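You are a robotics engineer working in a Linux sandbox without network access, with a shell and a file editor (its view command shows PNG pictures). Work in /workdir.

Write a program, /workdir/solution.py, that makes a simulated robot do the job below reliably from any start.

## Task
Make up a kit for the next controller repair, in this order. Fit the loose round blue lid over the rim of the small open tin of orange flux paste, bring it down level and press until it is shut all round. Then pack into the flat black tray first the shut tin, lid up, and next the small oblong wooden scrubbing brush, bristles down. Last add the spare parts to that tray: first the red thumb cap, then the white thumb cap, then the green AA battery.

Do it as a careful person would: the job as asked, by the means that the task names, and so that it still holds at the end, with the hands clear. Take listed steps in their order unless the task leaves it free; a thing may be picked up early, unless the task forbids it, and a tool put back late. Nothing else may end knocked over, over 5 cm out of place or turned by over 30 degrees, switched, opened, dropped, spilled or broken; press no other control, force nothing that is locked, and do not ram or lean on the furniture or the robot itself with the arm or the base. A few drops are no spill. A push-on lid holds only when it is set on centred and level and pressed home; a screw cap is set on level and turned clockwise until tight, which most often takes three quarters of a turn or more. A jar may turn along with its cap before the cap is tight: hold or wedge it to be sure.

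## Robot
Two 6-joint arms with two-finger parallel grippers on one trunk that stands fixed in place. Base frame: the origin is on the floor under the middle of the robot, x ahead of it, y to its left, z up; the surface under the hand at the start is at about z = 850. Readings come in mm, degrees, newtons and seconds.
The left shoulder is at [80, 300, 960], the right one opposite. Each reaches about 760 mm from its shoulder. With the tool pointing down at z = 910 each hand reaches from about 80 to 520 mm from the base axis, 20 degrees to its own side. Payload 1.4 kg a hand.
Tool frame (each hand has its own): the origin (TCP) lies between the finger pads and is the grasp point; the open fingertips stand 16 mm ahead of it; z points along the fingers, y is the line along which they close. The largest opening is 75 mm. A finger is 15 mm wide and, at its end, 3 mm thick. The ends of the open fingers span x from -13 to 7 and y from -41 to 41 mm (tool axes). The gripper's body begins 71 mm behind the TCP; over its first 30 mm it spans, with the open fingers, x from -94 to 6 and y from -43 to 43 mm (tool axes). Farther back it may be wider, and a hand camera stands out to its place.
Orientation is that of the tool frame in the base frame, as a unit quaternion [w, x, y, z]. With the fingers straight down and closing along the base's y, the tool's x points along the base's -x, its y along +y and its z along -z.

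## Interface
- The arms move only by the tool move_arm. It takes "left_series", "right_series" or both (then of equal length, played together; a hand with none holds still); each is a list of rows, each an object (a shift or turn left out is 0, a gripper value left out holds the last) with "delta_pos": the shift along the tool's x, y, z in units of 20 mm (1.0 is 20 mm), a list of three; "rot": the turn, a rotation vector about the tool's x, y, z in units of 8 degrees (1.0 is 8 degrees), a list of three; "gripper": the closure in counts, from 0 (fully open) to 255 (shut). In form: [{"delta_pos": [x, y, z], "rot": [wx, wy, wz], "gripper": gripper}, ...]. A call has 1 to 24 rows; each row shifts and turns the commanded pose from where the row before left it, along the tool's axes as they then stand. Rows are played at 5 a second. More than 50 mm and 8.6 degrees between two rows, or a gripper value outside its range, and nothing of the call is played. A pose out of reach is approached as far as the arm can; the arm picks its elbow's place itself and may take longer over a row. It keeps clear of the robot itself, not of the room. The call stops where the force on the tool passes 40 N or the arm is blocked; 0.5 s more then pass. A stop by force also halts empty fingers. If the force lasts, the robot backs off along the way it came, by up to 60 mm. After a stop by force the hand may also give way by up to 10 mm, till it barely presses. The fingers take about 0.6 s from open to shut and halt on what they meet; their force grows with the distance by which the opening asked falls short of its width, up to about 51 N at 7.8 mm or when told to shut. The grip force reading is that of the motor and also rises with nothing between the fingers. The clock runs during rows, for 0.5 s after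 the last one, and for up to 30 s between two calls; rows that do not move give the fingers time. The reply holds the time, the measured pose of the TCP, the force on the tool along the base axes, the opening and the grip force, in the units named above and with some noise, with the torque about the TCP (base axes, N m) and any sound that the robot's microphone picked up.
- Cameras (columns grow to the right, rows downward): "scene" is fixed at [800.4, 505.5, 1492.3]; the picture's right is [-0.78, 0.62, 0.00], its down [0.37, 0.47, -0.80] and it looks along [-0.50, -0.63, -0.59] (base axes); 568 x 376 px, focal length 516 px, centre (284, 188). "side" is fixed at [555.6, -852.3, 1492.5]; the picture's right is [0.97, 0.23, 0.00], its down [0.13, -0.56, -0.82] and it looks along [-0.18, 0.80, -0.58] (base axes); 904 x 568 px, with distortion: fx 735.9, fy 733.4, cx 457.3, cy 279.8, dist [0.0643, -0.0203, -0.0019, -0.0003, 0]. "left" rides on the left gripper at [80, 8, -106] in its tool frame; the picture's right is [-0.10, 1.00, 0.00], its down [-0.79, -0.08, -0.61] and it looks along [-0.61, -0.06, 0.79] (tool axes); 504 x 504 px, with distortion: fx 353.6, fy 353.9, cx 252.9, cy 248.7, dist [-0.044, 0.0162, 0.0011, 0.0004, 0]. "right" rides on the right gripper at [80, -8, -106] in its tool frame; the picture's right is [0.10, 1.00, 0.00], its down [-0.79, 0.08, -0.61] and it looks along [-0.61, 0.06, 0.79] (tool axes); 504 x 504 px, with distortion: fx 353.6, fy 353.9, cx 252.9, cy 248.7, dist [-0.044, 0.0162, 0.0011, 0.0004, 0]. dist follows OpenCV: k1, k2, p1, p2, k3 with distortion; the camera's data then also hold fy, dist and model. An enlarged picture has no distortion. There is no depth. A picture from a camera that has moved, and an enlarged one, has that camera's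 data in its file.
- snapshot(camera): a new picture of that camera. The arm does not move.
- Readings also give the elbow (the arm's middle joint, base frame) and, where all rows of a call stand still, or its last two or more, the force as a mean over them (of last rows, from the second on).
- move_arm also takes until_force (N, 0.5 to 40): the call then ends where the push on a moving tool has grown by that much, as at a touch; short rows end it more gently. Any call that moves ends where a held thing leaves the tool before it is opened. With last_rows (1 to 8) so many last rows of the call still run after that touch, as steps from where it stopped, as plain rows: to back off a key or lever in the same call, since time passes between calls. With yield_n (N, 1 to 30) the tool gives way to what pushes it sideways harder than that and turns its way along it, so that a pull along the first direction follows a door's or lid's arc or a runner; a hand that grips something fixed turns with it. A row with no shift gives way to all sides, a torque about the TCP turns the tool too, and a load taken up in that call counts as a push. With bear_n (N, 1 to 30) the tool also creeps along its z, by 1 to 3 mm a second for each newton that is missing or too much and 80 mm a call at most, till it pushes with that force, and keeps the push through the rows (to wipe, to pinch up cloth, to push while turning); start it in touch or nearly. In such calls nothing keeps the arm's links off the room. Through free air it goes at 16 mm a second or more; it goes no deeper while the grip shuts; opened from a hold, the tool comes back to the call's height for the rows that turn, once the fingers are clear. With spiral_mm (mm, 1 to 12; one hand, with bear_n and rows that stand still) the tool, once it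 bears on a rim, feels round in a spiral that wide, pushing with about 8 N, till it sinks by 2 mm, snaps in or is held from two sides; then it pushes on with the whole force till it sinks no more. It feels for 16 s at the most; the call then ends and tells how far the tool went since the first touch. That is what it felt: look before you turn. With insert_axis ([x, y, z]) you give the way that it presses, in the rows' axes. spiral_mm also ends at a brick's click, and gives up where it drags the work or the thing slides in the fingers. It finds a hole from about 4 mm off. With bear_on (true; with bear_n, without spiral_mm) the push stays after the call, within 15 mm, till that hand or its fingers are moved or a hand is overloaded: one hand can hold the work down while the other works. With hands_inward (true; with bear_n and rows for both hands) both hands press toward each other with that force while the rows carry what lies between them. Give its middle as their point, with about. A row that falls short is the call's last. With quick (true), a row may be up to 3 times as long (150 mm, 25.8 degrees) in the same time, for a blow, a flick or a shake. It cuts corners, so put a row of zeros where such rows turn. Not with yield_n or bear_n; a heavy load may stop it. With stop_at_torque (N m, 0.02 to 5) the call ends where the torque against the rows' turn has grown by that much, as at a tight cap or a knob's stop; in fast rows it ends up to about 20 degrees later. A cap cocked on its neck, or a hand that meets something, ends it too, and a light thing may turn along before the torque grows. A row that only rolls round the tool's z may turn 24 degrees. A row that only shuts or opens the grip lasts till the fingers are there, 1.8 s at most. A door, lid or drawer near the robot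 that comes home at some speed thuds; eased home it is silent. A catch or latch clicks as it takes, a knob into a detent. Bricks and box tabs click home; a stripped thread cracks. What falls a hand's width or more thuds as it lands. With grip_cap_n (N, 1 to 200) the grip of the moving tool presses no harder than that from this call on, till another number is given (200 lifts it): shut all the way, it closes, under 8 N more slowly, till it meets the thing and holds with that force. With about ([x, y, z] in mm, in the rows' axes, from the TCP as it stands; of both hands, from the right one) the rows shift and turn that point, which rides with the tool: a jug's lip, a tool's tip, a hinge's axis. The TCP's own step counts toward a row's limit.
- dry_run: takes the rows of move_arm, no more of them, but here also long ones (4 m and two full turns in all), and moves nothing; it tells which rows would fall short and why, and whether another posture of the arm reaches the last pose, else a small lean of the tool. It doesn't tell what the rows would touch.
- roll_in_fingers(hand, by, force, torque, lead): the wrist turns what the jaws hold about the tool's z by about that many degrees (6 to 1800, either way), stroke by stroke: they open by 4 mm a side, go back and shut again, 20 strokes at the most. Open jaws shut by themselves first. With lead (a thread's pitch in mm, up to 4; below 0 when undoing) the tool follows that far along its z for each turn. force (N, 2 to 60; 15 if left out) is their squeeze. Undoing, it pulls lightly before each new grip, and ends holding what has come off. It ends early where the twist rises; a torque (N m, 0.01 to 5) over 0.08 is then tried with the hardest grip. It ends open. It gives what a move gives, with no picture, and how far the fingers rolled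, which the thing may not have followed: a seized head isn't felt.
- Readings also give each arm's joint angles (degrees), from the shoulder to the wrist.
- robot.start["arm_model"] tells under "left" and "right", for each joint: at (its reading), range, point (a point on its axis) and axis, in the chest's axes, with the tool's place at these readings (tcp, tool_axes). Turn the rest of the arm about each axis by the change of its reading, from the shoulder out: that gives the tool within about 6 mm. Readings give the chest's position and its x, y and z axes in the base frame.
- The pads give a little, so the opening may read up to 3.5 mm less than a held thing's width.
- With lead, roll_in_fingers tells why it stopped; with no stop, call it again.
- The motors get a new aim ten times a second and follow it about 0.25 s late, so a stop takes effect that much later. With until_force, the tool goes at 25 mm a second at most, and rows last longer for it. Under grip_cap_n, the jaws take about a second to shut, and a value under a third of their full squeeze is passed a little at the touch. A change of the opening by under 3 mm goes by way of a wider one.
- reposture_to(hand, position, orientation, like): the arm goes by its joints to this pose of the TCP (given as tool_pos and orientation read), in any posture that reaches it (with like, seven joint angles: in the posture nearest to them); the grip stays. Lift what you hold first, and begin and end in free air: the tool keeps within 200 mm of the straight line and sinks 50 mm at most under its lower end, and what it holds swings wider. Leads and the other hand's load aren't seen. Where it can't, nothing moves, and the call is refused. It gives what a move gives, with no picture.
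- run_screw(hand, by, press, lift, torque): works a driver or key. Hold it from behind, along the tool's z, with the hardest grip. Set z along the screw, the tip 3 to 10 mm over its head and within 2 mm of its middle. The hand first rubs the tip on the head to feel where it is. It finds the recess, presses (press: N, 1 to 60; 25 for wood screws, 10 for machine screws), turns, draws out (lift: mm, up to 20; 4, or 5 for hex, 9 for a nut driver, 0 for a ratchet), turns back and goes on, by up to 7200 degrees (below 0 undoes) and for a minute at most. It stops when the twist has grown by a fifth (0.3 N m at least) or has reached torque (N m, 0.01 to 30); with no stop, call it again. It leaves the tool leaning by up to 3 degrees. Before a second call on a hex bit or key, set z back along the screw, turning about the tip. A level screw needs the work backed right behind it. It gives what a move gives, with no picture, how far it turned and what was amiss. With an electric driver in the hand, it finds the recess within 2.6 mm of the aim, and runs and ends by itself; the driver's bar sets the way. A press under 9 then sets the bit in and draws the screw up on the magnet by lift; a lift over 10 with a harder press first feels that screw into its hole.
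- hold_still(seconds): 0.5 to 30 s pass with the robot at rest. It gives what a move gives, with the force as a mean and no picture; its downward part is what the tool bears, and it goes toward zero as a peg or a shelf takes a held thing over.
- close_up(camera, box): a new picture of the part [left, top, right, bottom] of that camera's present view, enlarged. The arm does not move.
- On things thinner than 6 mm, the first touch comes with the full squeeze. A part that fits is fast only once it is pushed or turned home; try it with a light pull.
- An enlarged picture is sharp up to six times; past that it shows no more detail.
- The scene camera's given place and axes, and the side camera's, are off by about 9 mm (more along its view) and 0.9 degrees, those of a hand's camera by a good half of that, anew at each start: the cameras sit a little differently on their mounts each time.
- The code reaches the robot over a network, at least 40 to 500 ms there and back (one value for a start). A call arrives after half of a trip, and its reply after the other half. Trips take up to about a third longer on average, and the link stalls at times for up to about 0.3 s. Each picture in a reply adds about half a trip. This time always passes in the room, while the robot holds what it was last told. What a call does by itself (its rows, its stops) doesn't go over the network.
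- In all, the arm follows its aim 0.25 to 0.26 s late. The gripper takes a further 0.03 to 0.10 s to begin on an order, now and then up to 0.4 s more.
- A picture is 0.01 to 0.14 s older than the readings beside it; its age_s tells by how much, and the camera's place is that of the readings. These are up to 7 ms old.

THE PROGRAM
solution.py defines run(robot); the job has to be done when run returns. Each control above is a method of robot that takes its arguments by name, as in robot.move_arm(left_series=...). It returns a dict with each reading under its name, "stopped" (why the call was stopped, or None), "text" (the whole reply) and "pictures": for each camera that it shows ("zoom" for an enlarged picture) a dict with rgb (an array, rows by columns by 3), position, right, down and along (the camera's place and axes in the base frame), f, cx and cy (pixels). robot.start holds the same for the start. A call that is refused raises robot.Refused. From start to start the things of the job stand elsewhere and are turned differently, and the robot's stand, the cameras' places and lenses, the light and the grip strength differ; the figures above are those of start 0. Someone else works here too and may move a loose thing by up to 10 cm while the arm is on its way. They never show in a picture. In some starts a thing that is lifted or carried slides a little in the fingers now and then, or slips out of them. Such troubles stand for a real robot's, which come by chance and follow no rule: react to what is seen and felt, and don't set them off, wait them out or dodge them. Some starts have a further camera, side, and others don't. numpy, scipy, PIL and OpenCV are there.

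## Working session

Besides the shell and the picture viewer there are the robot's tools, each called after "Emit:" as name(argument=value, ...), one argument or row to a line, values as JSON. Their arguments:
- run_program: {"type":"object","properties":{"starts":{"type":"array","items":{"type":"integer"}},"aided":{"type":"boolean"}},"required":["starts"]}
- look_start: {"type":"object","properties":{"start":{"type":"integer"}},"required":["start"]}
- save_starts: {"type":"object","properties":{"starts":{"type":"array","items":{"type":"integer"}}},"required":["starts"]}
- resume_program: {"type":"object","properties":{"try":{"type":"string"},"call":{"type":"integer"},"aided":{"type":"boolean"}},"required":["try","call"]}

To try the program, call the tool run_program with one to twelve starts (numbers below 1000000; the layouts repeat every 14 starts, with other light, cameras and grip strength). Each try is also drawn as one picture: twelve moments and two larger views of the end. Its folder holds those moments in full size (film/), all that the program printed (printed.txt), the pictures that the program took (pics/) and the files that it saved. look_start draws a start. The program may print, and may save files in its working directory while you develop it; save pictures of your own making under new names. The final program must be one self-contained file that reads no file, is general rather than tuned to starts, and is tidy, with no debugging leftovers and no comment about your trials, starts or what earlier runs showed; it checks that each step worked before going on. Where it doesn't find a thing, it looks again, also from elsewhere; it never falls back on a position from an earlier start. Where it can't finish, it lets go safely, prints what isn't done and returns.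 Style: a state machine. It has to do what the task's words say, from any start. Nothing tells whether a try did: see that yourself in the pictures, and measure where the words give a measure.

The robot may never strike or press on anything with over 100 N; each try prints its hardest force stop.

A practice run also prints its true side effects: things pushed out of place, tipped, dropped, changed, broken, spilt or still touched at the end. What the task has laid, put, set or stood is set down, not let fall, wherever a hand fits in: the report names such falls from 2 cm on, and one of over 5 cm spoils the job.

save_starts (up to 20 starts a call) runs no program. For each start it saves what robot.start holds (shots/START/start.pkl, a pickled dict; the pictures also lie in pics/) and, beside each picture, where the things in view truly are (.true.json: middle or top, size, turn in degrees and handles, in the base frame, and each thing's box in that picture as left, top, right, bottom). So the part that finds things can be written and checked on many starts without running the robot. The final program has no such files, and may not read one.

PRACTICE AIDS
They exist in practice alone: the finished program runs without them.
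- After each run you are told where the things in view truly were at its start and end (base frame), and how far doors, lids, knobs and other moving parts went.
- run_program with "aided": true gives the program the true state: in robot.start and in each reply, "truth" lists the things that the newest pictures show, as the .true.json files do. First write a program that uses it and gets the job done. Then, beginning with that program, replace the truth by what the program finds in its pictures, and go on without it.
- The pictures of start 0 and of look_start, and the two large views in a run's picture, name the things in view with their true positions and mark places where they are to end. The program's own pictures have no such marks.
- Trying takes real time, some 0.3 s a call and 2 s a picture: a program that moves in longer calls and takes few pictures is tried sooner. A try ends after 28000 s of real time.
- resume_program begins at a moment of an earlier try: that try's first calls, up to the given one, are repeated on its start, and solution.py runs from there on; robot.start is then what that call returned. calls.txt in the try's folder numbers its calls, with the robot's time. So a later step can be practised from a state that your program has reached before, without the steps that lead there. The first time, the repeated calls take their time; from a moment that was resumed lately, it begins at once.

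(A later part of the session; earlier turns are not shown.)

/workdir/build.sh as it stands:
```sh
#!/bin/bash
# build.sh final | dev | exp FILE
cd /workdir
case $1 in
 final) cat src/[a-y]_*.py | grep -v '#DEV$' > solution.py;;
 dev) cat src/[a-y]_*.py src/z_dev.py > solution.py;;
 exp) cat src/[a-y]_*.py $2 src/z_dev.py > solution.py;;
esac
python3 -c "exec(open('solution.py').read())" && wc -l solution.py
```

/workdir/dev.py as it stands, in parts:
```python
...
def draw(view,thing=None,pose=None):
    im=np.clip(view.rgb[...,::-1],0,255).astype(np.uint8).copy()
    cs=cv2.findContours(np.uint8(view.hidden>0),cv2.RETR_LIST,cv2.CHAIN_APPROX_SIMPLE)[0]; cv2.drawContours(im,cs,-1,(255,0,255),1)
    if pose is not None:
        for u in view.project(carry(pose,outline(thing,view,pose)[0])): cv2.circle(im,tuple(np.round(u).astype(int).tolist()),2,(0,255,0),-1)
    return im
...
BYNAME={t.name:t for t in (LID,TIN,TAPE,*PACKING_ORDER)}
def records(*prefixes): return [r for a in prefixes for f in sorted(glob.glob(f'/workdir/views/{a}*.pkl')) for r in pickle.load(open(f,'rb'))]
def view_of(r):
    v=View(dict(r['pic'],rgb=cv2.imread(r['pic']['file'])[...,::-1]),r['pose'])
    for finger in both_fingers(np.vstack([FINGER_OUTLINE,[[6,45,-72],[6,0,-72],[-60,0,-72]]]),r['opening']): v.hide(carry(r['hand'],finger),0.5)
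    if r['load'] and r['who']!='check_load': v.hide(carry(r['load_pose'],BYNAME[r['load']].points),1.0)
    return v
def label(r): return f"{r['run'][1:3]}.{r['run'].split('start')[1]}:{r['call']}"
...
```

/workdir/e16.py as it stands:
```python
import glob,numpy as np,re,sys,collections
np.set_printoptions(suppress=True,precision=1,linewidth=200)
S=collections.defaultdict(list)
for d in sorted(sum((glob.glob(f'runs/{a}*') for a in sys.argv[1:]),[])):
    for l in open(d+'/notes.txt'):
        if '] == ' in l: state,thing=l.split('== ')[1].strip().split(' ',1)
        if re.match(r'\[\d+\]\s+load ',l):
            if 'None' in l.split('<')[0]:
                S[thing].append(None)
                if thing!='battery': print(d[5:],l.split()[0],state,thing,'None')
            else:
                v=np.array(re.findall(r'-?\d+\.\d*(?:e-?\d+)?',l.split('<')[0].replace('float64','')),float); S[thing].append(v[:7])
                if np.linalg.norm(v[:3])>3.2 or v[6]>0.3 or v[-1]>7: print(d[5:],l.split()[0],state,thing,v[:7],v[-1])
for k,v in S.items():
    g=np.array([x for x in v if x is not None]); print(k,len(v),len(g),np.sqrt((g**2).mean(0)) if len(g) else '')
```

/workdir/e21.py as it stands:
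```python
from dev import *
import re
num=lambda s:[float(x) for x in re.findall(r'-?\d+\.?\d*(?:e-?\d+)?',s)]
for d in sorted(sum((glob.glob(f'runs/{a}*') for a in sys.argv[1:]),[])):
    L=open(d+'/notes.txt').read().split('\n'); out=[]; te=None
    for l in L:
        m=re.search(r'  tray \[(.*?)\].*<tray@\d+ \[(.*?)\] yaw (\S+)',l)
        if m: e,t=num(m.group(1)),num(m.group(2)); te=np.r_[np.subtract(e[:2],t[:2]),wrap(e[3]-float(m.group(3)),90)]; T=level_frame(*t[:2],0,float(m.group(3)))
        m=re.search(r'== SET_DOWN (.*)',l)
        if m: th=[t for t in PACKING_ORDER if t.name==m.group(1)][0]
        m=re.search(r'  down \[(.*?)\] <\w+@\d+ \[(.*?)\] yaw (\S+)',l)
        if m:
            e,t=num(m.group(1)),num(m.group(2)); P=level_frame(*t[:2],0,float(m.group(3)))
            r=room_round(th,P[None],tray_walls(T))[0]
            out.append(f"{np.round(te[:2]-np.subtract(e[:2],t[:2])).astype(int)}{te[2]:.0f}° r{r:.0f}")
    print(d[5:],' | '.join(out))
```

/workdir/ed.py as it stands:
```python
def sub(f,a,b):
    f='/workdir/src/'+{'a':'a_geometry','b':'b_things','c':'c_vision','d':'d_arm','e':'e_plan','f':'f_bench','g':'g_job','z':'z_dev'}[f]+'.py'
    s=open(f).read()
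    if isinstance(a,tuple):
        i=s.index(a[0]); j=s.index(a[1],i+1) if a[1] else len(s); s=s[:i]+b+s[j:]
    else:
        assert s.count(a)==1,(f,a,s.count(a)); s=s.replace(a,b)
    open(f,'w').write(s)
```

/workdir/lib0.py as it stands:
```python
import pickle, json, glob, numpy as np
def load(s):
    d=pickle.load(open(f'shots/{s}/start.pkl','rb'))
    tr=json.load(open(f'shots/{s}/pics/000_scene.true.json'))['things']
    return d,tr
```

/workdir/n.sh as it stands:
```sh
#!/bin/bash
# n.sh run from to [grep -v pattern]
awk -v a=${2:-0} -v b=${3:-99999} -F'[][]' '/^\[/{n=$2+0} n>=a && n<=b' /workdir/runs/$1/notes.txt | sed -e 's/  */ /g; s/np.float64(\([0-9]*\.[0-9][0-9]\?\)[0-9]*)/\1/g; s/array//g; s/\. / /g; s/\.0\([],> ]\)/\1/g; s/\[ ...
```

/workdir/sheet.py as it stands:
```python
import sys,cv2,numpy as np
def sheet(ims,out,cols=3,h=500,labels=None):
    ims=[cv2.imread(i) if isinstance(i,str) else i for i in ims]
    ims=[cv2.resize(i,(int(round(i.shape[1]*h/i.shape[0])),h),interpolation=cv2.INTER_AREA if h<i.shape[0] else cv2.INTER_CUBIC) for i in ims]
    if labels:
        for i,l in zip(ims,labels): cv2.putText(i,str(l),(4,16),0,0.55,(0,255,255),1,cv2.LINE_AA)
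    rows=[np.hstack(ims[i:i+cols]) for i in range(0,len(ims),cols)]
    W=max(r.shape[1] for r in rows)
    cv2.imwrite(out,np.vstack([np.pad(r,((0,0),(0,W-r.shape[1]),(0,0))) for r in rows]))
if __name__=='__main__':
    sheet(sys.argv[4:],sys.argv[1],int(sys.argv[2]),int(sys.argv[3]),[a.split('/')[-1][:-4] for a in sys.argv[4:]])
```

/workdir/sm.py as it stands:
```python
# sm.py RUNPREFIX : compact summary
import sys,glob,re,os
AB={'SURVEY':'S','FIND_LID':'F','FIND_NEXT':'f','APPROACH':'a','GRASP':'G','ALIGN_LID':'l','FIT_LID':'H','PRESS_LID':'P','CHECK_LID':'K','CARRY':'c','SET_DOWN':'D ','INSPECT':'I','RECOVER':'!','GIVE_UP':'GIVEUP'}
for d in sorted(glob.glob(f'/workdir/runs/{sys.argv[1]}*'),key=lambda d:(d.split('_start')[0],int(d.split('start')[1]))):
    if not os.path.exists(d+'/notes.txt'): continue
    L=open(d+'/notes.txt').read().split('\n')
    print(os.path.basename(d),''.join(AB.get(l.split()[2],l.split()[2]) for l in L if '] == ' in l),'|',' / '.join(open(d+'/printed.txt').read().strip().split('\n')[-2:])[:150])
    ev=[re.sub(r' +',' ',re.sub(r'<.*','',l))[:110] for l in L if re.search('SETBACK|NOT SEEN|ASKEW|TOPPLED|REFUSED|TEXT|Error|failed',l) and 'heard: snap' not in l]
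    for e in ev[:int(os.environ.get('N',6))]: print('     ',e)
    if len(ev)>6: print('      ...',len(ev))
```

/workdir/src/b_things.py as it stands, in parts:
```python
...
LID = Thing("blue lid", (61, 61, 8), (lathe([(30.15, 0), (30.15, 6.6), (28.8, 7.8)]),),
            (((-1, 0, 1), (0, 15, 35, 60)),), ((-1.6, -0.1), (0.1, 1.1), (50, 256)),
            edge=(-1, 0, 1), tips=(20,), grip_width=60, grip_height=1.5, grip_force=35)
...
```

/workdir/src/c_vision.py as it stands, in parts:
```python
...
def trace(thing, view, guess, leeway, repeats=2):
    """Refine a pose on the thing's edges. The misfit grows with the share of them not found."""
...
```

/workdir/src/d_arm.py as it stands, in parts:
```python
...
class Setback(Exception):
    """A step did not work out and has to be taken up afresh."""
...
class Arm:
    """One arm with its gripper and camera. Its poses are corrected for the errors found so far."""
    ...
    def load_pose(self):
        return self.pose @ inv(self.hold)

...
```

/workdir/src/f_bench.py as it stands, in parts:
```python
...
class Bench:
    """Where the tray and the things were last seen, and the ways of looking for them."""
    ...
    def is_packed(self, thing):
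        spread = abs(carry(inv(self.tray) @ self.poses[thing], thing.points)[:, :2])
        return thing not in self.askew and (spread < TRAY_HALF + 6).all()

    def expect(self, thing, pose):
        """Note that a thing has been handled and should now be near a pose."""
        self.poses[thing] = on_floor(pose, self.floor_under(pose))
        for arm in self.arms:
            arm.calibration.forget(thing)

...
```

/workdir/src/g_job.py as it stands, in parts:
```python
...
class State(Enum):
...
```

```bash
cd /workdir && python3 sm.py 019; python3 e21.py 019; grep -h "calib battery" runs/019*/notes.txt | sed 's/  */ /g' | awk '{print $0}' | sort -k11 | cut -c1-80 | awk 'NR%2==0' | head -20; grep -h " slack" runs/019*/notes.txt | sort -k3 -n | head -5; python3 e16.py 019 | tail -7; n=$(grep SETBACK runs/019_start14/notes.txt | cut -d']' -f1 | tr -d '['); W=230 ./n.sh 019_start14 $((n-4)) $((n+22)) "mount"
```

```text
019_start12 SFaGllHPKfaGccD ffaGcD ffaGcD ffaGcD ffaGcD ffI | The kit is made up. / calls 250 pics 83 cpu 36
019_start14 SFaGlHPKfaGcD ffaGcD ffaGcD ffaGcD ffaGc!faGcD ffI | The kit is made up. / calls 250 pics 85 cpu 47
      [198] TEXT stopped in row 11 (right hand): the held thing left the tool; the commanded pose is now the measure
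      [198] SETBACK the right arm was stopped: stopped in row 11 (right hand): the held thing left the tool; the com
019_start24 SFaGlHPKfaGccD ffaGcD ffaGcD ffaaGcD ffaaGcD ffI | The kit is made up. / calls 264 pics 84 cpu 42
019_start25 SFaGlHPKfaGcD ffaGcD ffaGcD ffaaGcD ffaaGcD ffI | The kit is made up. / calls 246 pics 83 cpu 42
019_start31 SFaGlHPKfaGcD ffaGcD ffaGcD ffaaGcD ffaGcD ffI | The kit is made up. / calls 244 pics 81 cpu 48
019_start32 SFaGlHPKfaGcD ffafaGcD ffaGcD ffaGcD ffaaGcD ffI | The kit is made up. / calls 249 pics 85 cpu 44
      [96] examine failed brush [ 665.9 -247. 0. 143.9] 
      [96] NOT SEEN brush 
019_start38 SFaaGlHPKfaGccD ffaGcD ffaGcD ffaaGcD ffaaGcD ffI | The kit is made up. / calls 257 pics 86 cpu 42
019_start39 SFaGlHPKfaGcD ffaGcD ffaGcD ffaGcD ffaGcD ffI | The kit is made up. / calls 245 pics 79 cpu 39
019_start12 [ 1 -1]-0° r19 | [-2  2]0° r13 | [ 1 -3]1° r21 | [ 3 -3]1° r31 | [ 4 -6]1° r57
019_start14 [1 2]0° r32 | [-1  3]0° r17 | [ 0 -2]0° r18 | [ 1 -3]0° r26 | [3 3]-0° r21
019_start24 [-1 -1]-0° r16 | [-1  0]0° r15 | [ 4 -2]0° r21 | [-3 -2]0° r15 | [6 1]-0° r35
019_start25 [0 1]0° r16 | [-2  4]1° r15 | [ 1 -3]0° r18 | [ 1 -2]0° r68 | [ 6 -2]1° r19
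019_start31 [1 1]0° r16 | [-8  2]0° r16 | [-1 -1]2° r16 | [-1 -2]-0° r16 | [-5  1]-0° r15
019_start32 [0 0]1° r16 | [-11   3]1° r46 | [0 0]1° r16 | [ 0 -1]0° r20 | [3 1]1° r16
019_start38 [0 0]0° r8 | [-1  2]0° r24 | [ 3 -3]0° r23 | [0 0]-0° r18 | [6 4]-0° r27
019_start39 [0 1]1° r18 | [-1  4]1° r15 | [ 0 -2]0° r18 | [2 1]1° r26 | [5 0]1° r18
[198] calib battery [ 0.9 0.2 -0.3 0.7 0.3] chi 0.51 mis 0.04
[203] calib battery [ 0.4 -1. -1. 0.4 -0.6] chi 1.32 mis 0.00
[240] calib battery new [ 0. 0. 2.2 -0.4 0. ] chi 2.01 mis 0.00
[204] calib battery new [ 0. 0. -0.4 -0.3 -0.1] chi 0.39 mis 0.00
[225] calib battery new [ 0. 0. 1.2 -0.5 -0.3] chi 0.53 mis 0.00
[199] calib battery new [ 0. 0. 0.6 -0.1 -0.4] chi 0.69 mis 0.00
[203] calib battery new [ 0. 0. -0.8 0.2 -0.2] chi 0.74 mis 0.00
[209] calib battery new [ 0. 0. -0.1 0.5 -0.7] chi 0.88 mis 0.08
[227] calib battery new [ 0. 0. 1.5 -0. -0.3] chi 1.22 mis 0.00
[234] calib battery new [ 0. 0. 1.9 -0. 0.5] chi 1.62 mis 0.00
[203] calib battery new [ 0. 0. 1.5 -2. 0.2] chi 2.25 mis 0.00
[197] calib battery new [ 0. 0. 2.1 -0.6 -0.2] chi 2.71 mis 0.00
[188] calib battery new [ 0. 0. -3. -0.2 -0.1] chi 7.90 mis 0.00
[207] calib battery [-0.3 -0.1 -1. -0.4 0.2] chi 1.11 mis 0.00
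[220] calib battery [-2.3 1.4 -0.3 -1.5 0.1] chi 5.28 mis 0.00
[228] calib battery [-1.1 -1.3 1.3 0.8 -0.5] chi 3.24 mis 0.00
[236] calib battery [-0.6 -0.3 1. 0. 0.5] chi 0.43 mis 0.00
[249] calib battery [-1.6 0.3 1.4 0.1 0.3] chi 1.89 mis 0.00
[214] calib battery [-2.6 1.8 -0.1 -0.2 -0.4] chi 7.10 mis 0.08
[215]   slack 17.17 hindrance 0.00
[93]   slack 19.01 hindrance 0.00
[99]   slack 21.44 hindrance 0.00
[97]   slack 21.58 hindrance 0.00
[91]   slack 22.16 hindrance 0.00
019_start39 [109] GRASP brush None
blue lid 41 41 [0.5 0.5 0.3 0.2 0.7 1.4 0. ]
shut tin 24 19 [0.6 0.3 0.4 0.1 0.3 1.5 0.1]
brush 24 21 [0.5 0.3 0.6 0.5 0.6 0.1 0.2]
red thumb cap 24 19 [0.3 0.5 0.5 0.3 0.3 0.7 0.1]
white thumb cap 24 12 [0.2 0.6 1.1 0.2 0.3 1.  0.3]
battery 26 25 [0.5 0.3 0.4 0.1 0.1 0.2 0.2]
[194] load (([0  -0  1  0.2 -0.3 0]) 0 ([303.4 100.1 0.5 55.9]) 0.3) <battery@194 [306 101 857] yaw -124 tilt 16 z [848 866]>
[195] move right [303.8 100.7 51.1 55.8 25.1 0.2] off [0.7 -0.1 -3.7 0.1 -0.7 -0] F [0 0.7 -2.9] w 13.50
[196] move right [303.8 100.7 51.1 55.8 25.1 0.2] off [1.1 0.9 1.3 -0.2 0.2 -0] F [1.4 2.9 -1.2] w 13.50
[197] load (([-0.3 -0.5 0.3 -0.1 0.1 0]) 0 ([304.2 100  44.2 55.7]) 0.2) <battery@197 [306 102 900] yaw -124 tilt 16 z [891 909]>
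[197] == CARRY battery
[198] TEXT stopped in row 11 (right hand): the held thing left the tool; the commanded pose is now the measured one ['stopped in row 11 (right hand): the held thing left the tool; the commanded pose is now the measured one']
[198] SETBACK the right arm was stopped: stopped in row 11 (right hand): the held thing left the tool; the commanded pose is now the measured one <battery@198 [389 3 857] yaw -108 tilt 170 z [849 866]>
[198] == RECOVER battery
[200] move right [426.3 8.6 60 39.7 25.6 0.1] off [-1 -0.7 -0.4 -0 -0.3 -0] F [1 0.1 -2.5] w 0.20
[201] grip 75.00 30 -> 74.70 [425.2 8.1 62.7 39.7 25.6 0.1]
[201] == FIND_NEXT battery
[202] move right [383.4 -27.6 130 40.1 15 0] off [-0.1 -0.6 -1.5 -0 -0.2 0.1] F [-2.2 -2.5 -1.5] w 74.70
[204] calib battery new [0 0 2.1 -0.5 0.7] chi 2.31 mis 0.00
[204] seen battery [387.6 0.5 0 72.5] <battery@204 [389 3 857] yaw -108 tilt 170 z [849 866]>
[204] == APPROACH battery
[204] plan 2.75 [('right' 25 3)] [0 0 9.1 -0 25 0]
[204] slack 96.94 hindrance 0.00
[205] move right [387.6 0.5 60 72.5 25 0] off [-0.6 -1 -0.8 0 -0.3 -0.1] F [-0.2 -0.1 2.3] w 74.70
[206] move right [387.6 0.5 39.6 72.5 25 0] off [-0.6 0.4 1.1 -0 0 0.2] F [-0.5 1.1 1.6] w 74.70
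[208] calib battery [-1.3 1.4 0.1 -0.1 0.1] chi 2.86 mis 0.00
[208] seen battery [388.9 -0.9 0 72] <battery@208 [389 3 857] yaw -108 tilt 170 z [849 866]>
[208] == GRASP battery
[209] grip 35.20 30 -> 35.00 [386 -0.2 36.8 72.2 24.8 0.3]
[210] move right [388.9 -0.9 26.6 72 25 0] off [0.4 1.1 3 0.1 0.1 -0.2] F [-0.2 -0.4 1.2] w 35.00
[211] move right [388.9 -0.9 26.6 72 25 0] off [0.3 0.4 1.1 0.1 0.1 -0.2] F [-0.7 -0.6 1.4] w 35.00
[212] move right [388.9 -0.9 12.1 72 25 0] off [-0.6 -0.6 -1.9 0 -0.3 0.4] F [0.5 0.2 2.4] w 35.00
[213] move right [388.9 -0.9 9.1 72 25 0] off [0.2 0.6 -0.1 -0.1 0 -0.1] F [2.1 1.8 -0.1] w 35.00
[214] grip 0 15.00 -> 13.50 [388.8 -1.2 8.4 71.8 25.1 -0.1]
[215] load (([0.2 0.4 0.4 0.2 -0.1 0.3]) 0 ([389.4 -0.7 0  72.1]) 0.3) <battery@215 [390 3 857] yaw -108 tilt 171 z [849 865]>
[216] move right [389.1 -1.4 50.9 71.8 25.1 -0.1] off [-0.3 0.2 -4.7 0.2 -0.4 0.2] F [0.2 0.3 -3.5] w 13.50
[217] move right [389.1 -1.4 50.9 71.8 25.1 -0.1] off [1.4 0.2 0.9 0 -0 0] F [1.1 1.5 -1.6] w 13.50
[218] load (([-0.1 -0.4 0.2 -0.1 0.1 -0.1]) 0 ([391  -1.3 44.2 71.9]) 0.2) <battery@218 [390 4 900] yaw -108 tilt 171 z [892 909]>
[218] == CARRY battery
[219] move right [500.2 -54.3 50.8 29.2 25 0] off [-0.1 2.6 6.1 0.6 0.6 0] F [-6.8 -4.2 -2.2] w 13.50
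[220] move right [500.2 -54.3 50.8 29.2 25 0] off [0.6 0.3 2 -0.5 0.2 0.1] F [-0.9 -0.9 0.6] w 13.50
```

```bash
cd /workdir && python3 rp.py 019 | grep -v "kit is" && cat > e33.py <<'E'
from dev import *
th=BYNAME[sys.argv[1]]; rows=[]
for r in records(*sys.argv[2:]):
    if r['who']=='examine' and r['thing']==th.name and norm(r['guess'][:2,3]-r['truth'][th.name]['centre'][:2])<40:
        v=view_of(r); s=trace(th,v,r['guess'],[99,99,12,6,6,30 if th.oblong else 6]); rows.append((s.misfit if s else 9,r,s))
rows.sort(key=lambda x:-x[0]); print(len(rows),[round(float(x[0]),1) for x in rows[:25]])
sheet([draw(view_of(r),th,s and s.pose) for m,r,s in rows[:8]],'v/a.png',4,330,[label(r)+f" {r['state'][:4]} {m:.1f}" for m,r,s in rows[:8]])
E
python3 e33.py brush 01
```

```text
CARRY: the right arm was stopped: stopped in row 11 (right hand): the held thing left the tool; the commanded pose is now the measured one
('019_start12', 250, 250, 81)
('019_start14', 250, 250, 83)
('019_start24', 264, 264, 82)
('019_start25', 246, 246, 81)
('019_start31', 244, 244, 79)
('019_start32', 249, 249, 83)
('019_start38', 257, 257, 84)
('019_start39', 245, 245, 77)
165 [1.0, 0.2, 0.2, 0.1, 0.1, 0.1, 0.1, 0.0, 0.0, 0.0, 0.0, 0.0, 0.0, 0.0, 0.0, 0.0, 0.0, 0.0, 0.0, 0.0, 0.0, 0.0, 0.0, 0.0, 0.0]
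```

View /workdir/v/a.png

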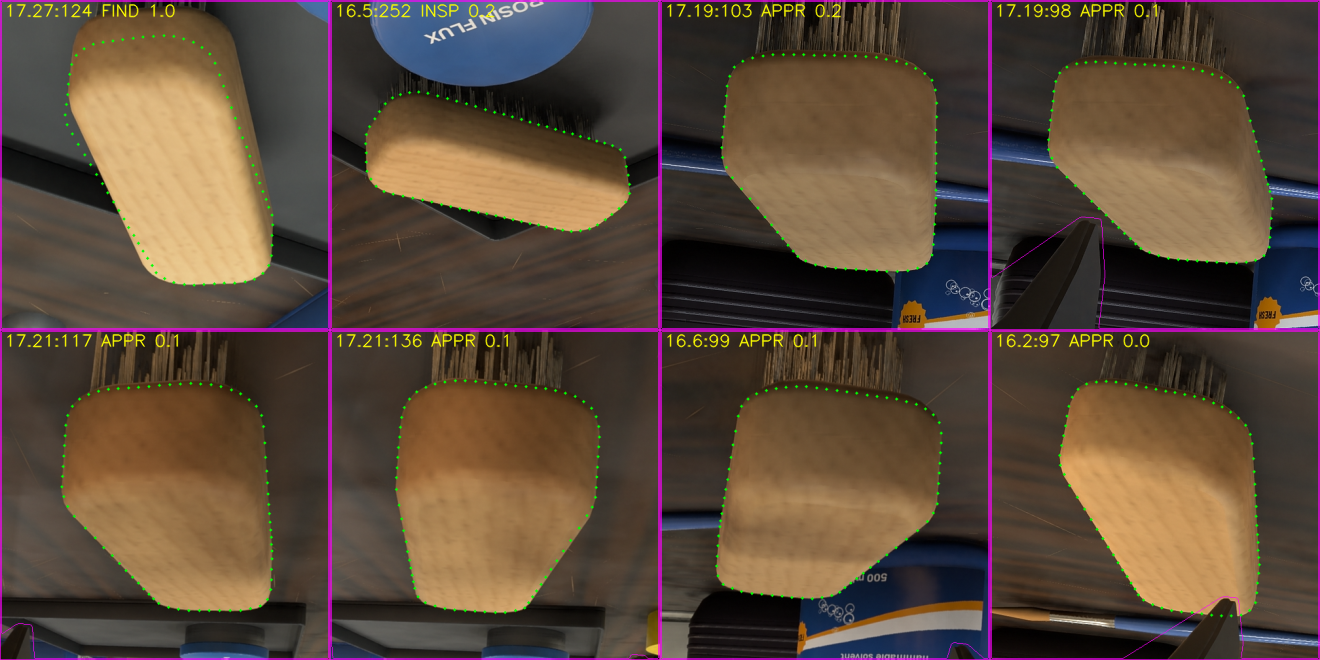

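```bash
cd /workdir && grep -h "examine failed brush" runs/018*/notes.txt runs/019*/notes.txt | cut -c1-170; python3 - <<'E'
from ed import sub
sub('g','        self.tray_known = self.tin_shut = False\n','        self.tray_known = self.tin_shut = self.has_fallen = False\n')
sub('g','''            self.bench.expect(arm.load, arm.load_pose)
            arm.load = None
''','''            self.bench.expect(arm.load, arm.load_pose)
            self.has_fallen = arm.load is not LID
            arm.load = None
''')
sub('g','''        if not self.bench.is_packed(self.thing):
            return State.APPROACH
''','''        has_fallen, self.has_fallen = self.has_fallen, False
        if not self.bench.is_packed(self.thing) or has_fallen and self.visits[State.RECOVER, self.thing] < 3:
            return State.APPROACH
''')
sub('g','''"""Find the first thing that is not known to be packed. This also checks each set-down."""''','''"""Find the next thing to pack. This also checks each set-down; what fell in is set down anew."""''')
E
cat > x5.py <<'E'


# ---- recovery test: no side camera, and each thing is let go once at a random moment of its carry
_rng = np.random.default_rng()
_dropped = set()
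_play, _init = Arm.play, Bench.__init__
def _play2(self, rows, **options):
    if self.load and self.load not in _dropped and not options and len(rows) > 6 and self.load_pose[2, 3] > 30 and _rng.random() < 0.6:
        self.load in _dropped or _dropped.add(self.load)
        k = int(_rng.integers(1, len(rows) - 1))
        rows = [dict(r) for r in rows[:k + 2]] + [{}]
        rows[k]["gripper"] = int(max(0, 255 * (1 - (self.load.size[1] + 8) / 75)))
        with suppress(Setback):
            _play(self, rows)
        with suppress(Setback):
            _play(self, [{"gripper": 255}, {}])
        raise Setback(f"TEST DROP of the {self.load.name}")
    return _play(self, rows, **options)
def _init2(self, robot):
    robot.start = dict(robot.start, pictures={k: v for k, v in robot.start["pictures"].items() if k != "side"})
    _init(self, robot)
Arm.play, Bench.__init__ = _play2, _init2
E
./build.sh exp x5.py
```

```text
[140]   examine failed brush [ 688.2 -259.5    0.    20.2] <brush@140 [606.0, -259.0, 867.0] yaw -160.0 tilt 0 z [850.0, 884.0]>
[96]   examine failed brush [ 665.9 -247.     0.   143.9] <brush@96 [615.0, -211.0, 867.0] yaw 143.0 tilt 0 z [850.0, 884.0]>
1501 solution.py
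```

Emit:
run_program(
  starts=[37,1,2,3,7,8,11,13],
  aided=true,
)

```text
start 37: the program ran to its end; ended at 673 s after 383 calls; force stops 0; side effects: none; picture: runs/020_start37/film.png
truly, at the start (base frame, mm): flux tin middle [520.0, -378.0, 859.0], turned -118.0 degrees; board tray top [651.0, -106.0, 852.0], turned -95.0 degrees; board brush middle [698.0, -350.0, 867.0], turned -156.0 degrees; spare thumb cap middle [477.0, 152.0, 859.0], turned -156.0 degrees; spare thumb cap middle [347.0, 62.0, 859.0], turned -164.0 degrees; aa battery middle [386.0, 12.0, 857.0], turned 172.0 degrees; repair ticket middle [637.0, 400.0, 850.0], turned -90.0 degrees; rubber stamp middle [665.0, 285.0, 889.0], turned -90.0 degrees; sponge middle [650.0, 120.0, 866.0]; ink pad middle [750.0, 395.0, 858.0], turned -90.0 degrees; worn joystick module middle [773.0, 222.0, 863.0], turned -90.0 degrees; scrap tray middle [770.0, 200.0, 867.0], turned -90.0 degrees; worn joystick module middle [773.0, 183.0, 863.0], turned -50.0 degrees; new joystick module middle [746.0, 110.0, 863.0], turned -90.0 degrees; flux tin lid middle [470.0, -210.0, 854.0], turned -90.0 degrees; new joystick module middle [746.0, 72.0, 863.0], turned -90.0 degrees
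truly, at the end (base frame, mm): flux tin middle [604.0, -124.0, 861.0], turned -82.0 degrees; board tray top [650.0, -106.0, 852.0], turned -95.0 degrees; board brush middle [678.0, -141.0, 869.0], turned -151.0 degrees; spare thumb cap middle [594.0, -68.0, 861.0], turned 176.0 degrees; spare thumb cap middle [655.0, -99.0, 861.0], turned 175.0 degrees; aa battery middle [639.0, -53.0, 859.0], turned -155.0 degrees; repair ticket middle [637.0, 400.0, 850.0], turned -90.0 degrees; insulating tape middle [470.0, -140.0, 859.0], turned -90.0 degrees; rubber stamp middle [665.0, 285.0, 889.0], turned -90.0 degrees
truly, parts that move: flux remover spray trigger turns from 0 (shut) to 20 (open) degrees: -0 at the start, -0 to -0 on the way, -0 at the end; tweezers leg turns from 0 (shut) to 4 (open) degrees: -0 at the start, -0 to -0 on the way, -0 at the end; battery charger right release latch turns from 0 (shut) to 12 (open) degrees: -0 at the start, -0 to -0 on the way, -0 at the end; ultrasonic cleaner start button slides from 0 (shut) to 2 (open) mm: -0 at the start, -0 to -0 on the way, -0 at the end
ALIGN_LID: TEST DROP of the blue lid
SET_DOWN: TEST DROP of the shut tin
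CARRY: TEST DROP of the brush
CARRY: TEST DROP of the red thumb cap
CARRY: TEST DROP of the white thumb cap
CARRY: TEST DROP of the battery
The kit is made up.
calls 383 pics 117 cpu 48

start 1: the program ran to its end; ended at 573 s after 362 calls; force stops 0; side effects: none; picture: runs/020_start1/film.png
truly, at the start (base frame, mm): flux tin middle [519.0, -337.0, 859.0], turned -62.0 degrees; board tray top [620.0, -70.0, 852.0], turned -90.0 degrees; board brush middle [690.0, -353.0, 867.0], turned -41.0 degrees; spare thumb cap middle [512.0, 68.0, 859.0], turned -49.0 degrees; spare thumb cap middle [450.0, 26.0, 859.0], turned 134.0 degrees; aa battery middle [352.0, -54.0, 857.0], turned -126.0 degrees; repair ticket middle [637.0, 400.0, 850.0], turned -90.0 degrees; rubber stamp middle [665.0, 285.0, 889.0], turned -90.0 degrees; sponge middle [650.0, 120.0, 866.0]; ink pad middle [750.0, 395.0, 858.0], turned -90.0 degrees; worn joystick module middle [773.0, 222.0, 863.0], turned -90.0 degrees; scrap tray middle [770.0, 200.0, 867.0], turned -90.0 degrees; new joystick module middle [746.0, 110.0, 863.0], turned -90.0 degrees; flux tin lid middle [470.0, -210.0, 854.0], turned -90.0 degrees; new joystick module middle [746.0, 72.0, 863.0], turned -90.0 degrees; tweezers middle [691.0, -718.0, 853.0], turned -90.0 degrees
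truly, at the end (base frame, mm): flux tin middle [577.0, -86.0, 861.0], turned -36.0 degrees; board tray top [620.0, -69.0, 852.0], turned -90.0 degrees; board brush middle [592.0, -27.0, 869.0], turned 11.0 degrees; spare thumb cap middle [632.0, -81.0, 861.0], turned -58.0 degrees; spare thumb cap middle [670.0, -75.0, 861.0], turned 110.0 degrees; aa battery middle [639.0, -122.0, 859.0], turned -163.0 degrees; repair ticket middle [637.0, 400.0, 850.0], turned -90.0 degrees; insulating tape middle [452.0, -145.0, 859.0], turned -90.0 degrees; rubber stamp middle [665.0, 285.0, 889.0], turned -90.0 degrees
truly, parts that move: tweezers leg turns from 0 (shut) to 4 (open) degrees: -0 at the start, -0 to -0 on the way, -0 at the end; flux remover spray trigger turns from 0 (shut) to 20 (open) degrees: -0 at the start, -0 to -0 on the way, -0 at the end; battery charger right release latch turns from 0 (shut) to 12 (open) degrees: -0 at the start, -0 to -0 on the way, -0 at the end
CARRY: TEST DROP of the shut tin
CARRY: TEST DROP of the brush
CARRY: TEST DROP of the red thumb cap
SET_DOWN: TEST DROP of the white thumb cap
CARRY: TEST DROP of the battery
The kit is made up.
calls 362 pics 116 cpu 59

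start 2: the program ran to its end; ended at 698 s after 374 calls; force stops 0; side effects: none; picture: runs/020_start2/film.png
truly, at the start (base frame, mm): flux tin middle [454.0, -277.0, 859.0], turned -33.0 degrees; board tray top [570.0, 30.0, 852.0], turned -90.0 degrees; board brush middle [555.0, -193.0, 867.0], turned 11.0 degrees; spare thumb cap middle [458.0, 177.0, 859.0], turned 23.0 degrees; spare thumb cap middle [309.0, 148.0, 859.0], turned -167.0 degrees; aa battery middle [359.0, 50.0, 857.0], turned 176.0 degrees; sponge middle [600.0, 220.0, 866.0]; rubber stamp middle [615.0, 385.0, 889.0], turned -90.0 degrees; repair ticket middle [587.0, 500.0, 850.0], turned -90.0 degrees; new joystick module middle [696.0, 210.0, 863.0], turned -90.0 degrees; tweezers middle [641.0, -618.0, 853.0], turned -90.0 degrees; scrap tray middle [720.0, 300.0, 867.0], turned -90.0 degrees; board tray middle [570.0, 30.0, 856.0], turned -90.0 degrees; new joystick module middle [696.0, 172.0, 863.0], turned -90.0 degrees; worn joystick module middle [723.0, 322.0, 863.0], turned -90.0 degrees; tweezers leg middle [646.0, -620.0, 853.0], turned to -0.0 degrees (shut 0.0, open 4.0)
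truly, at the end (base frame, mm): flux tin middle [592.0, 71.0, 861.0], turned -48.0 degrees; board tray top [570.0, 30.0, 852.0], turned -90.0 degrees; board brush middle [561.0, -10.0, 869.0], turned 15.0 degrees; spare thumb cap middle [630.0, 33.0, 861.0], turned 30.0 degrees; spare thumb cap middle [499.0, 41.0, 862.0], turned -61.0 degrees; aa battery middle [519.0, 77.0, 859.0], turned 139.0 degrees; repair ticket middle [587.0, 500.0, 850.0], turned -90.0 degrees; rubber stamp middle [615.0, 385.0, 889.0], turned -90.0 degrees; tweezers middle [641.0, -618.0, 853.0], turned -90.0 degrees; ink pad middle [700.0, 495.0, 858.0], turned -90.0 degrees; tweezers leg middle [646.0, -620.0, 853.0], turned to -0.0 degrees (shut 0.0, open 4.0); sponge middle [600.0, 220.0, 866.0]; pry tool middle [666.0, -605.0, 852.0], turned -94.0 degrees
truly, parts that move: tweezers leg turns from 0 (shut) to 4 (open) degrees: -0 at the start, -0 to -0 on the way, -0 at the end; flux remover spray trigger turns from 0 (shut) to 20 (open) degrees: -0 at the start, -0 to -0 on the way, -0 at the end
ALIGN_LID: TEST DROP of the blue lid
SET_DOWN: TEST DROP of the shut tin
SET_DOWN: TEST DROP of the brush
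CARRY: TEST DROP of the red thumb cap
CARRY: TEST DROP of the white thumb cap
SET_DOWN: TEST DROP of the battery
The kit is made up.
calls 374 pics 123 cpu 81

start 3: the program ran to its end; ended at 742 s after 431 calls; force stops 0; side effects: none; picture: runs/020_start3/film.png
truly, at the start (base frame, mm): flux tin middle [512.0, -178.0, 859.0], turned 131.0 degrees; board tray top [570.0, -20.0, 852.0], turned -90.0 degrees; board brush middle [510.0, -286.0, 867.0], turned 7.0 degrees; spare thumb cap middle [458.0, 118.0, 859.0], turned -40.0 degrees; spare thumb cap middle [368.0, 77.0, 859.0], turned 70.0 degrees; aa battery middle [371.0, 19.0, 857.0], turned -139.0 degrees; flux tin lid middle [420.0, -160.0, 854.0], turned -90.0 degrees; insulating tape middle [420.0, -90.0, 859.0], turned -90.0 degrees; rubber stamp middle [615.0, 335.0, 889.0], turned -90.0 degrees; sponge middle [600.0, 170.0, 866.0]; repair ticket middle [587.0, 450.0, 850.0], turned -90.0 degrees; ink pad middle [700.0, 445.0, 858.0], turned -90.0 degrees; scrap tray middle [720.0, 250.0, 867.0], turned -90.0 degrees; worn joystick module middle [723.0, 272.0, 863.0], turned -90.0 degrees; new joystick module middle [696.0, 160.0, 863.0], turned -90.0 degrees; worn joystick module middle [723.0, 233.0, 863.0], turned -50.0 degrees
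truly, at the end (base frame, mm): flux tin middle [524.0, -56.0, 861.0], turned 150.0 degrees; board tray top [570.0, -20.0, 852.0], turned -90.0 degrees; board brush middle [549.0, 15.0, 869.0], turned -32.0 degrees; spare thumb cap middle [622.0, 40.0, 861.0], turned -59.0 degrees; spare thumb cap middle [581.0, -65.0, 861.0], turned 131.0 degrees; aa battery middle [605.0, -73.0, 859.0], turned 23.0 degrees; repair ticket middle [587.0, 450.0, 850.0], turned -90.0 degrees; rubber stamp middle [615.0, 335.0, 889.0], turned -90.0 degrees; ink pad middle [700.0, 445.0, 858.0], turned -90.0 degrees; tweezers middle [641.0, -668.0, 853.0], turned -90.0 degrees; insulating tape middle [404.0, -95.0, 859.0], turned -83.0 degrees; tweezers leg middle [646.0, -670.0, 853.0], turned to -0.0 degrees (shut 0.0, open 4.0); pry tool middle [666.0, -655.0, 852.0], turned -94.0 degrees; sponge middle [600.0, 170.0, 866.0]
truly, parts that move: flux remover spray trigger turns from 0 (shut) to 20 (open) degrees: -0 at the start, -0 to -0 on the way, -0 at the end; ultrasonic cleaner start button slides from 0 (shut) to 2 (open) mm: -0 at the start, -0 to -0 on the way, -0 at the end; tweezers leg turns from 0 (shut) to 4 (open) degrees: -0 at the start, -0 to -0 on the way, -0 at the end
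FIT_LID: TEST DROP of the blue lid
CARRY: TEST DROP of the shut tin
SET_DOWN: TEST DROP of the brush
CARRY: TEST DROP of the red thumb cap
CARRY: TEST DROP of the white thumb cap
SET_DOWN: TEST DROP of the battery
The kit is made up.
calls 431 pics 138 cpu 82

start 7: the program ran to its end; ended at 575 s after 339 calls; force stops 0; side effects: none; picture: runs/020_start7/film.png
truly, at the start (base frame, mm): flux tin middle [458.0, -204.0, 859.0], turned 44.0 degrees; board tray top [620.0, 30.0, 852.0], turned -90.0 degrees; board brush middle [561.0, -241.0, 867.0], turned 91.0 degrees; spare thumb cap middle [483.0, 181.0, 859.0], turned 72.0 degrees; spare thumb cap middle [399.0, 106.0, 859.0], turned -49.0 degrees; aa battery middle [466.0, 100.0, 857.0], turned -146.0 degrees; flux tin lid middle [470.0, -110.0, 854.0], turned -90.0 degrees; sponge middle [650.0, 220.0, 866.0]; insulating tape middle [470.0, -40.0, 859.0], turned -90.0 degrees; rubber stamp middle [665.0, 385.0, 889.0], turned -90.0 degrees; repair ticket middle [637.0, 500.0, 850.0], turned -90.0 degrees; board tray middle [620.0, 30.0, 856.0], turned -90.0 degrees; new joystick module middle [746.0, 210.0, 863.0], turned -90.0 degrees; new joystick module middle [746.0, 172.0, 863.0], turned -90.0 degrees; scrap tray middle [770.0, 300.0, 867.0], turned -90.0 degrees; worn joystick module middle [773.0, 283.0, 863.0], turned -50.0 degrees
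truly, at the end (base frame, mm): flux tin middle [635.0, 59.0, 861.0], turned 73.0 degrees; board tray top [617.0, 30.0, 852.0], turned -91.0 degrees; board brush middle [631.0, -13.0, 870.0], turned 25.0 degrees; spare thumb cap middle [483.0, 181.0, 859.0], turned 72.0 degrees; spare thumb cap middle [399.0, 106.0, 859.0], turned -49.0 degrees; aa battery middle [466.0, 100.0, 857.0], turned -146.0 degrees; repair ticket middle [637.0, 500.0, 850.0], turned -90.0 degrees; rubber stamp middle [665.0, 385.0, 889.0], turned -90.0 degrees; tweezers middle [691.0, -618.0, 853.0], turned -90.0 degrees; tweezers leg middle [696.0, -620.0, 853.0], turned to -0.0 degrees (shut 0.0, open 4.0)
truly, parts that move: flux remover spray trigger turns from 0 (shut) to 20 (open) degrees: -0 at the start, -0 to -0 on the way, -0 at the end; tweezers leg turns from 0 (shut) to 4 (open) degrees: -0 at the start, -0 to -0 on the way, -0 at the end
ALIGN_LID: TEST DROP of the blue lid
GRASP: the right arm was stopped: stopped in row 7 (right hand): the held thing left the tool; the commanded pose is now the measured one
CARRY: TEST DROP of the shut tin
SET_DOWN: TEST DROP of the brush
SET_DOWN: the right arm was stopped: stopped in row 1 (right hand): the held thing left the tool; the commanded pose is now the measured one
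Not done: pack the brush, pack the red thumb cap, pack the white thumb cap, pack the battery
calls 339 pics 116 cpu 88

start 8: the program ran to its end; ended at 734 s after 401 calls; force stops 0; side effects: none; picture: runs/020_start8/film.png
truly, at the start (base frame, mm): flux tin middle [514.0, -327.0, 859.0], turned 174.0 degrees; board tray top [620.0, -70.0, 852.0], turned -90.0 degrees; board brush middle [723.0, -351.0, 867.0], turned -129.0 degrees; spare thumb cap middle [576.0, 135.0, 859.0], turned 137.0 degrees; spare thumb cap middle [350.0, 24.0, 859.0], turned 150.0 degrees; aa battery middle [474.0, -70.0, 857.0], turned 31.0 degrees; repair ticket middle [637.0, 400.0, 850.0], turned -90.0 degrees; rubber stamp middle [665.0, 285.0, 889.0], turned -90.0 degrees; sponge middle [650.0, 120.0, 866.0]; ink pad middle [750.0, 395.0, 858.0], turned -90.0 degrees; worn joystick module middle [773.0, 222.0, 863.0], turned -90.0 degrees; scrap tray middle [770.0, 200.0, 867.0], turned -90.0 degrees; worn joystick module middle [773.0, 183.0, 863.0], turned -50.0 degrees; new joystick module middle [746.0, 110.0, 863.0], turned -90.0 degrees; flux tin lid middle [470.0, -210.0, 854.0], turned -90.0 degrees; new joystick module middle [746.0, 72.0, 863.0], turned -90.0 degrees
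truly, at the end (base frame, mm): flux tin middle [578.0, -73.0, 861.0], turned -158.0 degrees; board tray top [620.0, -70.0, 852.0], turned -90.0 degrees; board brush middle [646.0, -114.0, 869.0], turned -162.0 degrees; spare thumb cap middle [558.0, -17.0, 861.0], turned 119.0 degrees; spare thumb cap middle [562.0, -129.0, 861.0], turned 155.0 degrees; aa battery middle [619.0, -20.0, 859.0], turned 28.0 degrees; repair ticket middle [637.0, 400.0, 850.0], turned -90.0 degrees; insulating tape middle [470.0, -140.0, 859.0], turned -90.0 degrees; rubber stamp middle [665.0, 285.0, 889.0], turned -90.0 degrees
truly, parts that move: tweezers leg turns from 0 (shut) to 4 (open) degrees: -0 at the start, -0 to -0 on the way, -0 at the end; flux remover spray trigger turns from 0 (shut) to 20 (open) degrees: -0 at the start, -0 to -0 on the way, -0 at the end; battery charger right release latch turns from 0 (shut) to 12 (open) degrees: -0 at the start, -0 to -0 on the way, -0 at the end; ultrasonic cleaner start button slides from 0 (shut) to 2 (open) mm: -0 at the start, -0 to -0 on the way, -0 at the end
ALIGN_LID: TEST DROP of the blue lid
CARRY: TEST DROP of the shut tin
CARRY: TEST DROP of the brush
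CARRY: TEST DROP of the red thumb cap
SET_DOWN: TEST DROP of the white thumb cap
SET_DOWN: TEST DROP of the battery
The kit is made up.
calls 401 pics 125 cpu 54

start 11: the program ran to its end; ended at 522 s after 332 calls; force stops 0; side effects: none; picture: runs/020_start11/film.png
truly, at the start (base frame, mm): flux tin middle [453.0, -259.0, 859.0], turned -123.0 degrees; board tray top [620.0, -20.0, 852.0], turned -90.0 degrees; board brush middle [582.0, -185.0, 867.0], turned -32.0 degrees; spare thumb cap middle [554.0, 120.0, 859.0], turned 86.0 degrees; spare thumb cap middle [362.0, 101.0, 859.0], turned 11.0 degrees; aa battery middle [389.0, -19.0, 857.0], turned 134.0 degrees; flux tin lid middle [470.0, -160.0, 854.0], turned -90.0 degrees; insulating tape middle [470.0, -90.0, 859.0], turned -90.0 degrees; rubber stamp middle [665.0, 335.0, 889.0], turned -90.0 degrees; sponge middle [650.0, 170.0, 866.0]; repair ticket middle [637.0, 450.0, 850.0], turned -90.0 degrees; board tray middle [620.0, -20.0, 856.0], turned -90.0 degrees; ink pad middle [750.0, 445.0, 858.0], turned -90.0 degrees; new joystick module middle [746.0, 160.0, 863.0], turned -90.0 degrees; scrap tray middle [770.0, 250.0, 867.0], turned -90.0 degrees; worn joystick module middle [773.0, 272.0, 863.0], turned -90.0 degrees
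truly, at the end (base frame, mm): flux tin middle [578.0, -30.0, 861.0], turned -103.0 degrees; board tray top [620.0, -20.0, 852.0], turned -90.0 degrees; board brush middle [649.0, -60.0, 869.0], turned 21.0 degrees; spare thumb cap middle [570.0, 46.0, 861.0], turned 48.0 degrees; spare thumb cap middle [558.0, -78.0, 861.0], turned 15.0 degrees; aa battery middle [568.0, 29.0, 859.0], turned 156.0 degrees; repair ticket middle [637.0, 450.0, 850.0], turned -90.0 degrees; rubber stamp middle [665.0, 335.0, 889.0], turned -90.0 degrees; ink pad middle [750.0, 445.0, 858.0], turned -90.0 degrees; insulating tape middle [470.0, -90.0, 859.0], turned -90.0 degrees
truly, parts that move: flux remover spray trigger turns from 0 (shut) to 20 (open) degrees: -0 at the start, -0 to -0 on the way, -0 at the end
CARRY: TEST DROP of the brush
SET_DOWN: TEST DROP of the red thumb cap
CARRY: TEST DROP of the white thumb cap
CARRY: TEST DROP of the battery
GRASP: the fingers have met more than the battery
The kit is made up.
calls 332 pics 105 cpu 49

start 13: the program ran to its end; ended at 640 s after 324 calls; force stops 0; side effects: none; picture: runs/020_start13/film.png
truly, at the start (base frame, mm): flux tin middle [453.0, -303.0, 859.0], turned -139.0 degrees; board tray top [620.0, -20.0, 852.0], turned -90.0 degrees; board brush middle [744.0, -189.0, 867.0], turned 10.0 degrees; spare thumb cap middle [560.0, 186.0, 859.0], turned -152.0 degrees; spare thumb cap middle [416.0, 121.0, 859.0], turned 100.0 degrees; aa battery middle [354.0, 115.0, 857.0], turned -71.0 degrees; rubber stamp middle [665.0, 335.0, 889.0], turned -90.0 degrees; repair ticket middle [637.0, 450.0, 850.0], turned -90.0 degrees; sponge middle [650.0, 170.0, 866.0]; ink pad middle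 [750.0, 445.0, 858.0], turned -90.0 degrees; new joystick module middle [746.0, 160.0, 863.0], turned -90.0 degrees; scrap tray middle [770.0, 250.0, 867.0], turned -90.0 degrees; worn joystick module middle [773.0, 272.0, 863.0], turned -90.0 degrees; worn joystick module middle [773.0, 233.0, 863.0], turned -50.0 degrees; board tray middle [620.0, -20.0, 856.0], turned -90.0 degrees; new joystick module middle [746.0, 122.0, 863.0], turned -90.0 degrees
truly, at the end (base frame, mm): flux tin middle [580.0, -29.0, 861.0], turned -112.0 degrees; board tray top [622.0, -21.0, 852.0], turned -89.0 degrees; board brush middle [669.0, -51.0, 870.0], turned 37.0 degrees; spare thumb cap middle [563.0, 25.0, 861.0], turned -174.0 degrees; spare thumb cap middle [613.0, -79.0, 861.0], turned 86.0 degrees; aa battery middle [610.0, 31.0, 859.0], turned -26.0 degrees; repair ticket middle [637.0, 450.0, 850.0], turned -90.0 degrees; rubber stamp middle [665.0, 335.0, 889.0], turned -90.0 degrees; insulating tape middle [470.0, -90.0, 859.0], turned -90.0 degrees
truly, parts that move: flux remover spray trigger turns from 0 (shut) to 20 (open) degrees: -0 at the start, -0 to -0 on the way, -0 at the end; ultrasonic cleaner start button slides from 0 (shut) to 2 (open) mm: -0 at the start, -0 to -0 on the way, -0 at the end
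CARRY: TEST DROP of the brush
CARRY: TEST DROP of the white thumb cap
The kit is made up.
calls 324 pics 104 cpu 58
```

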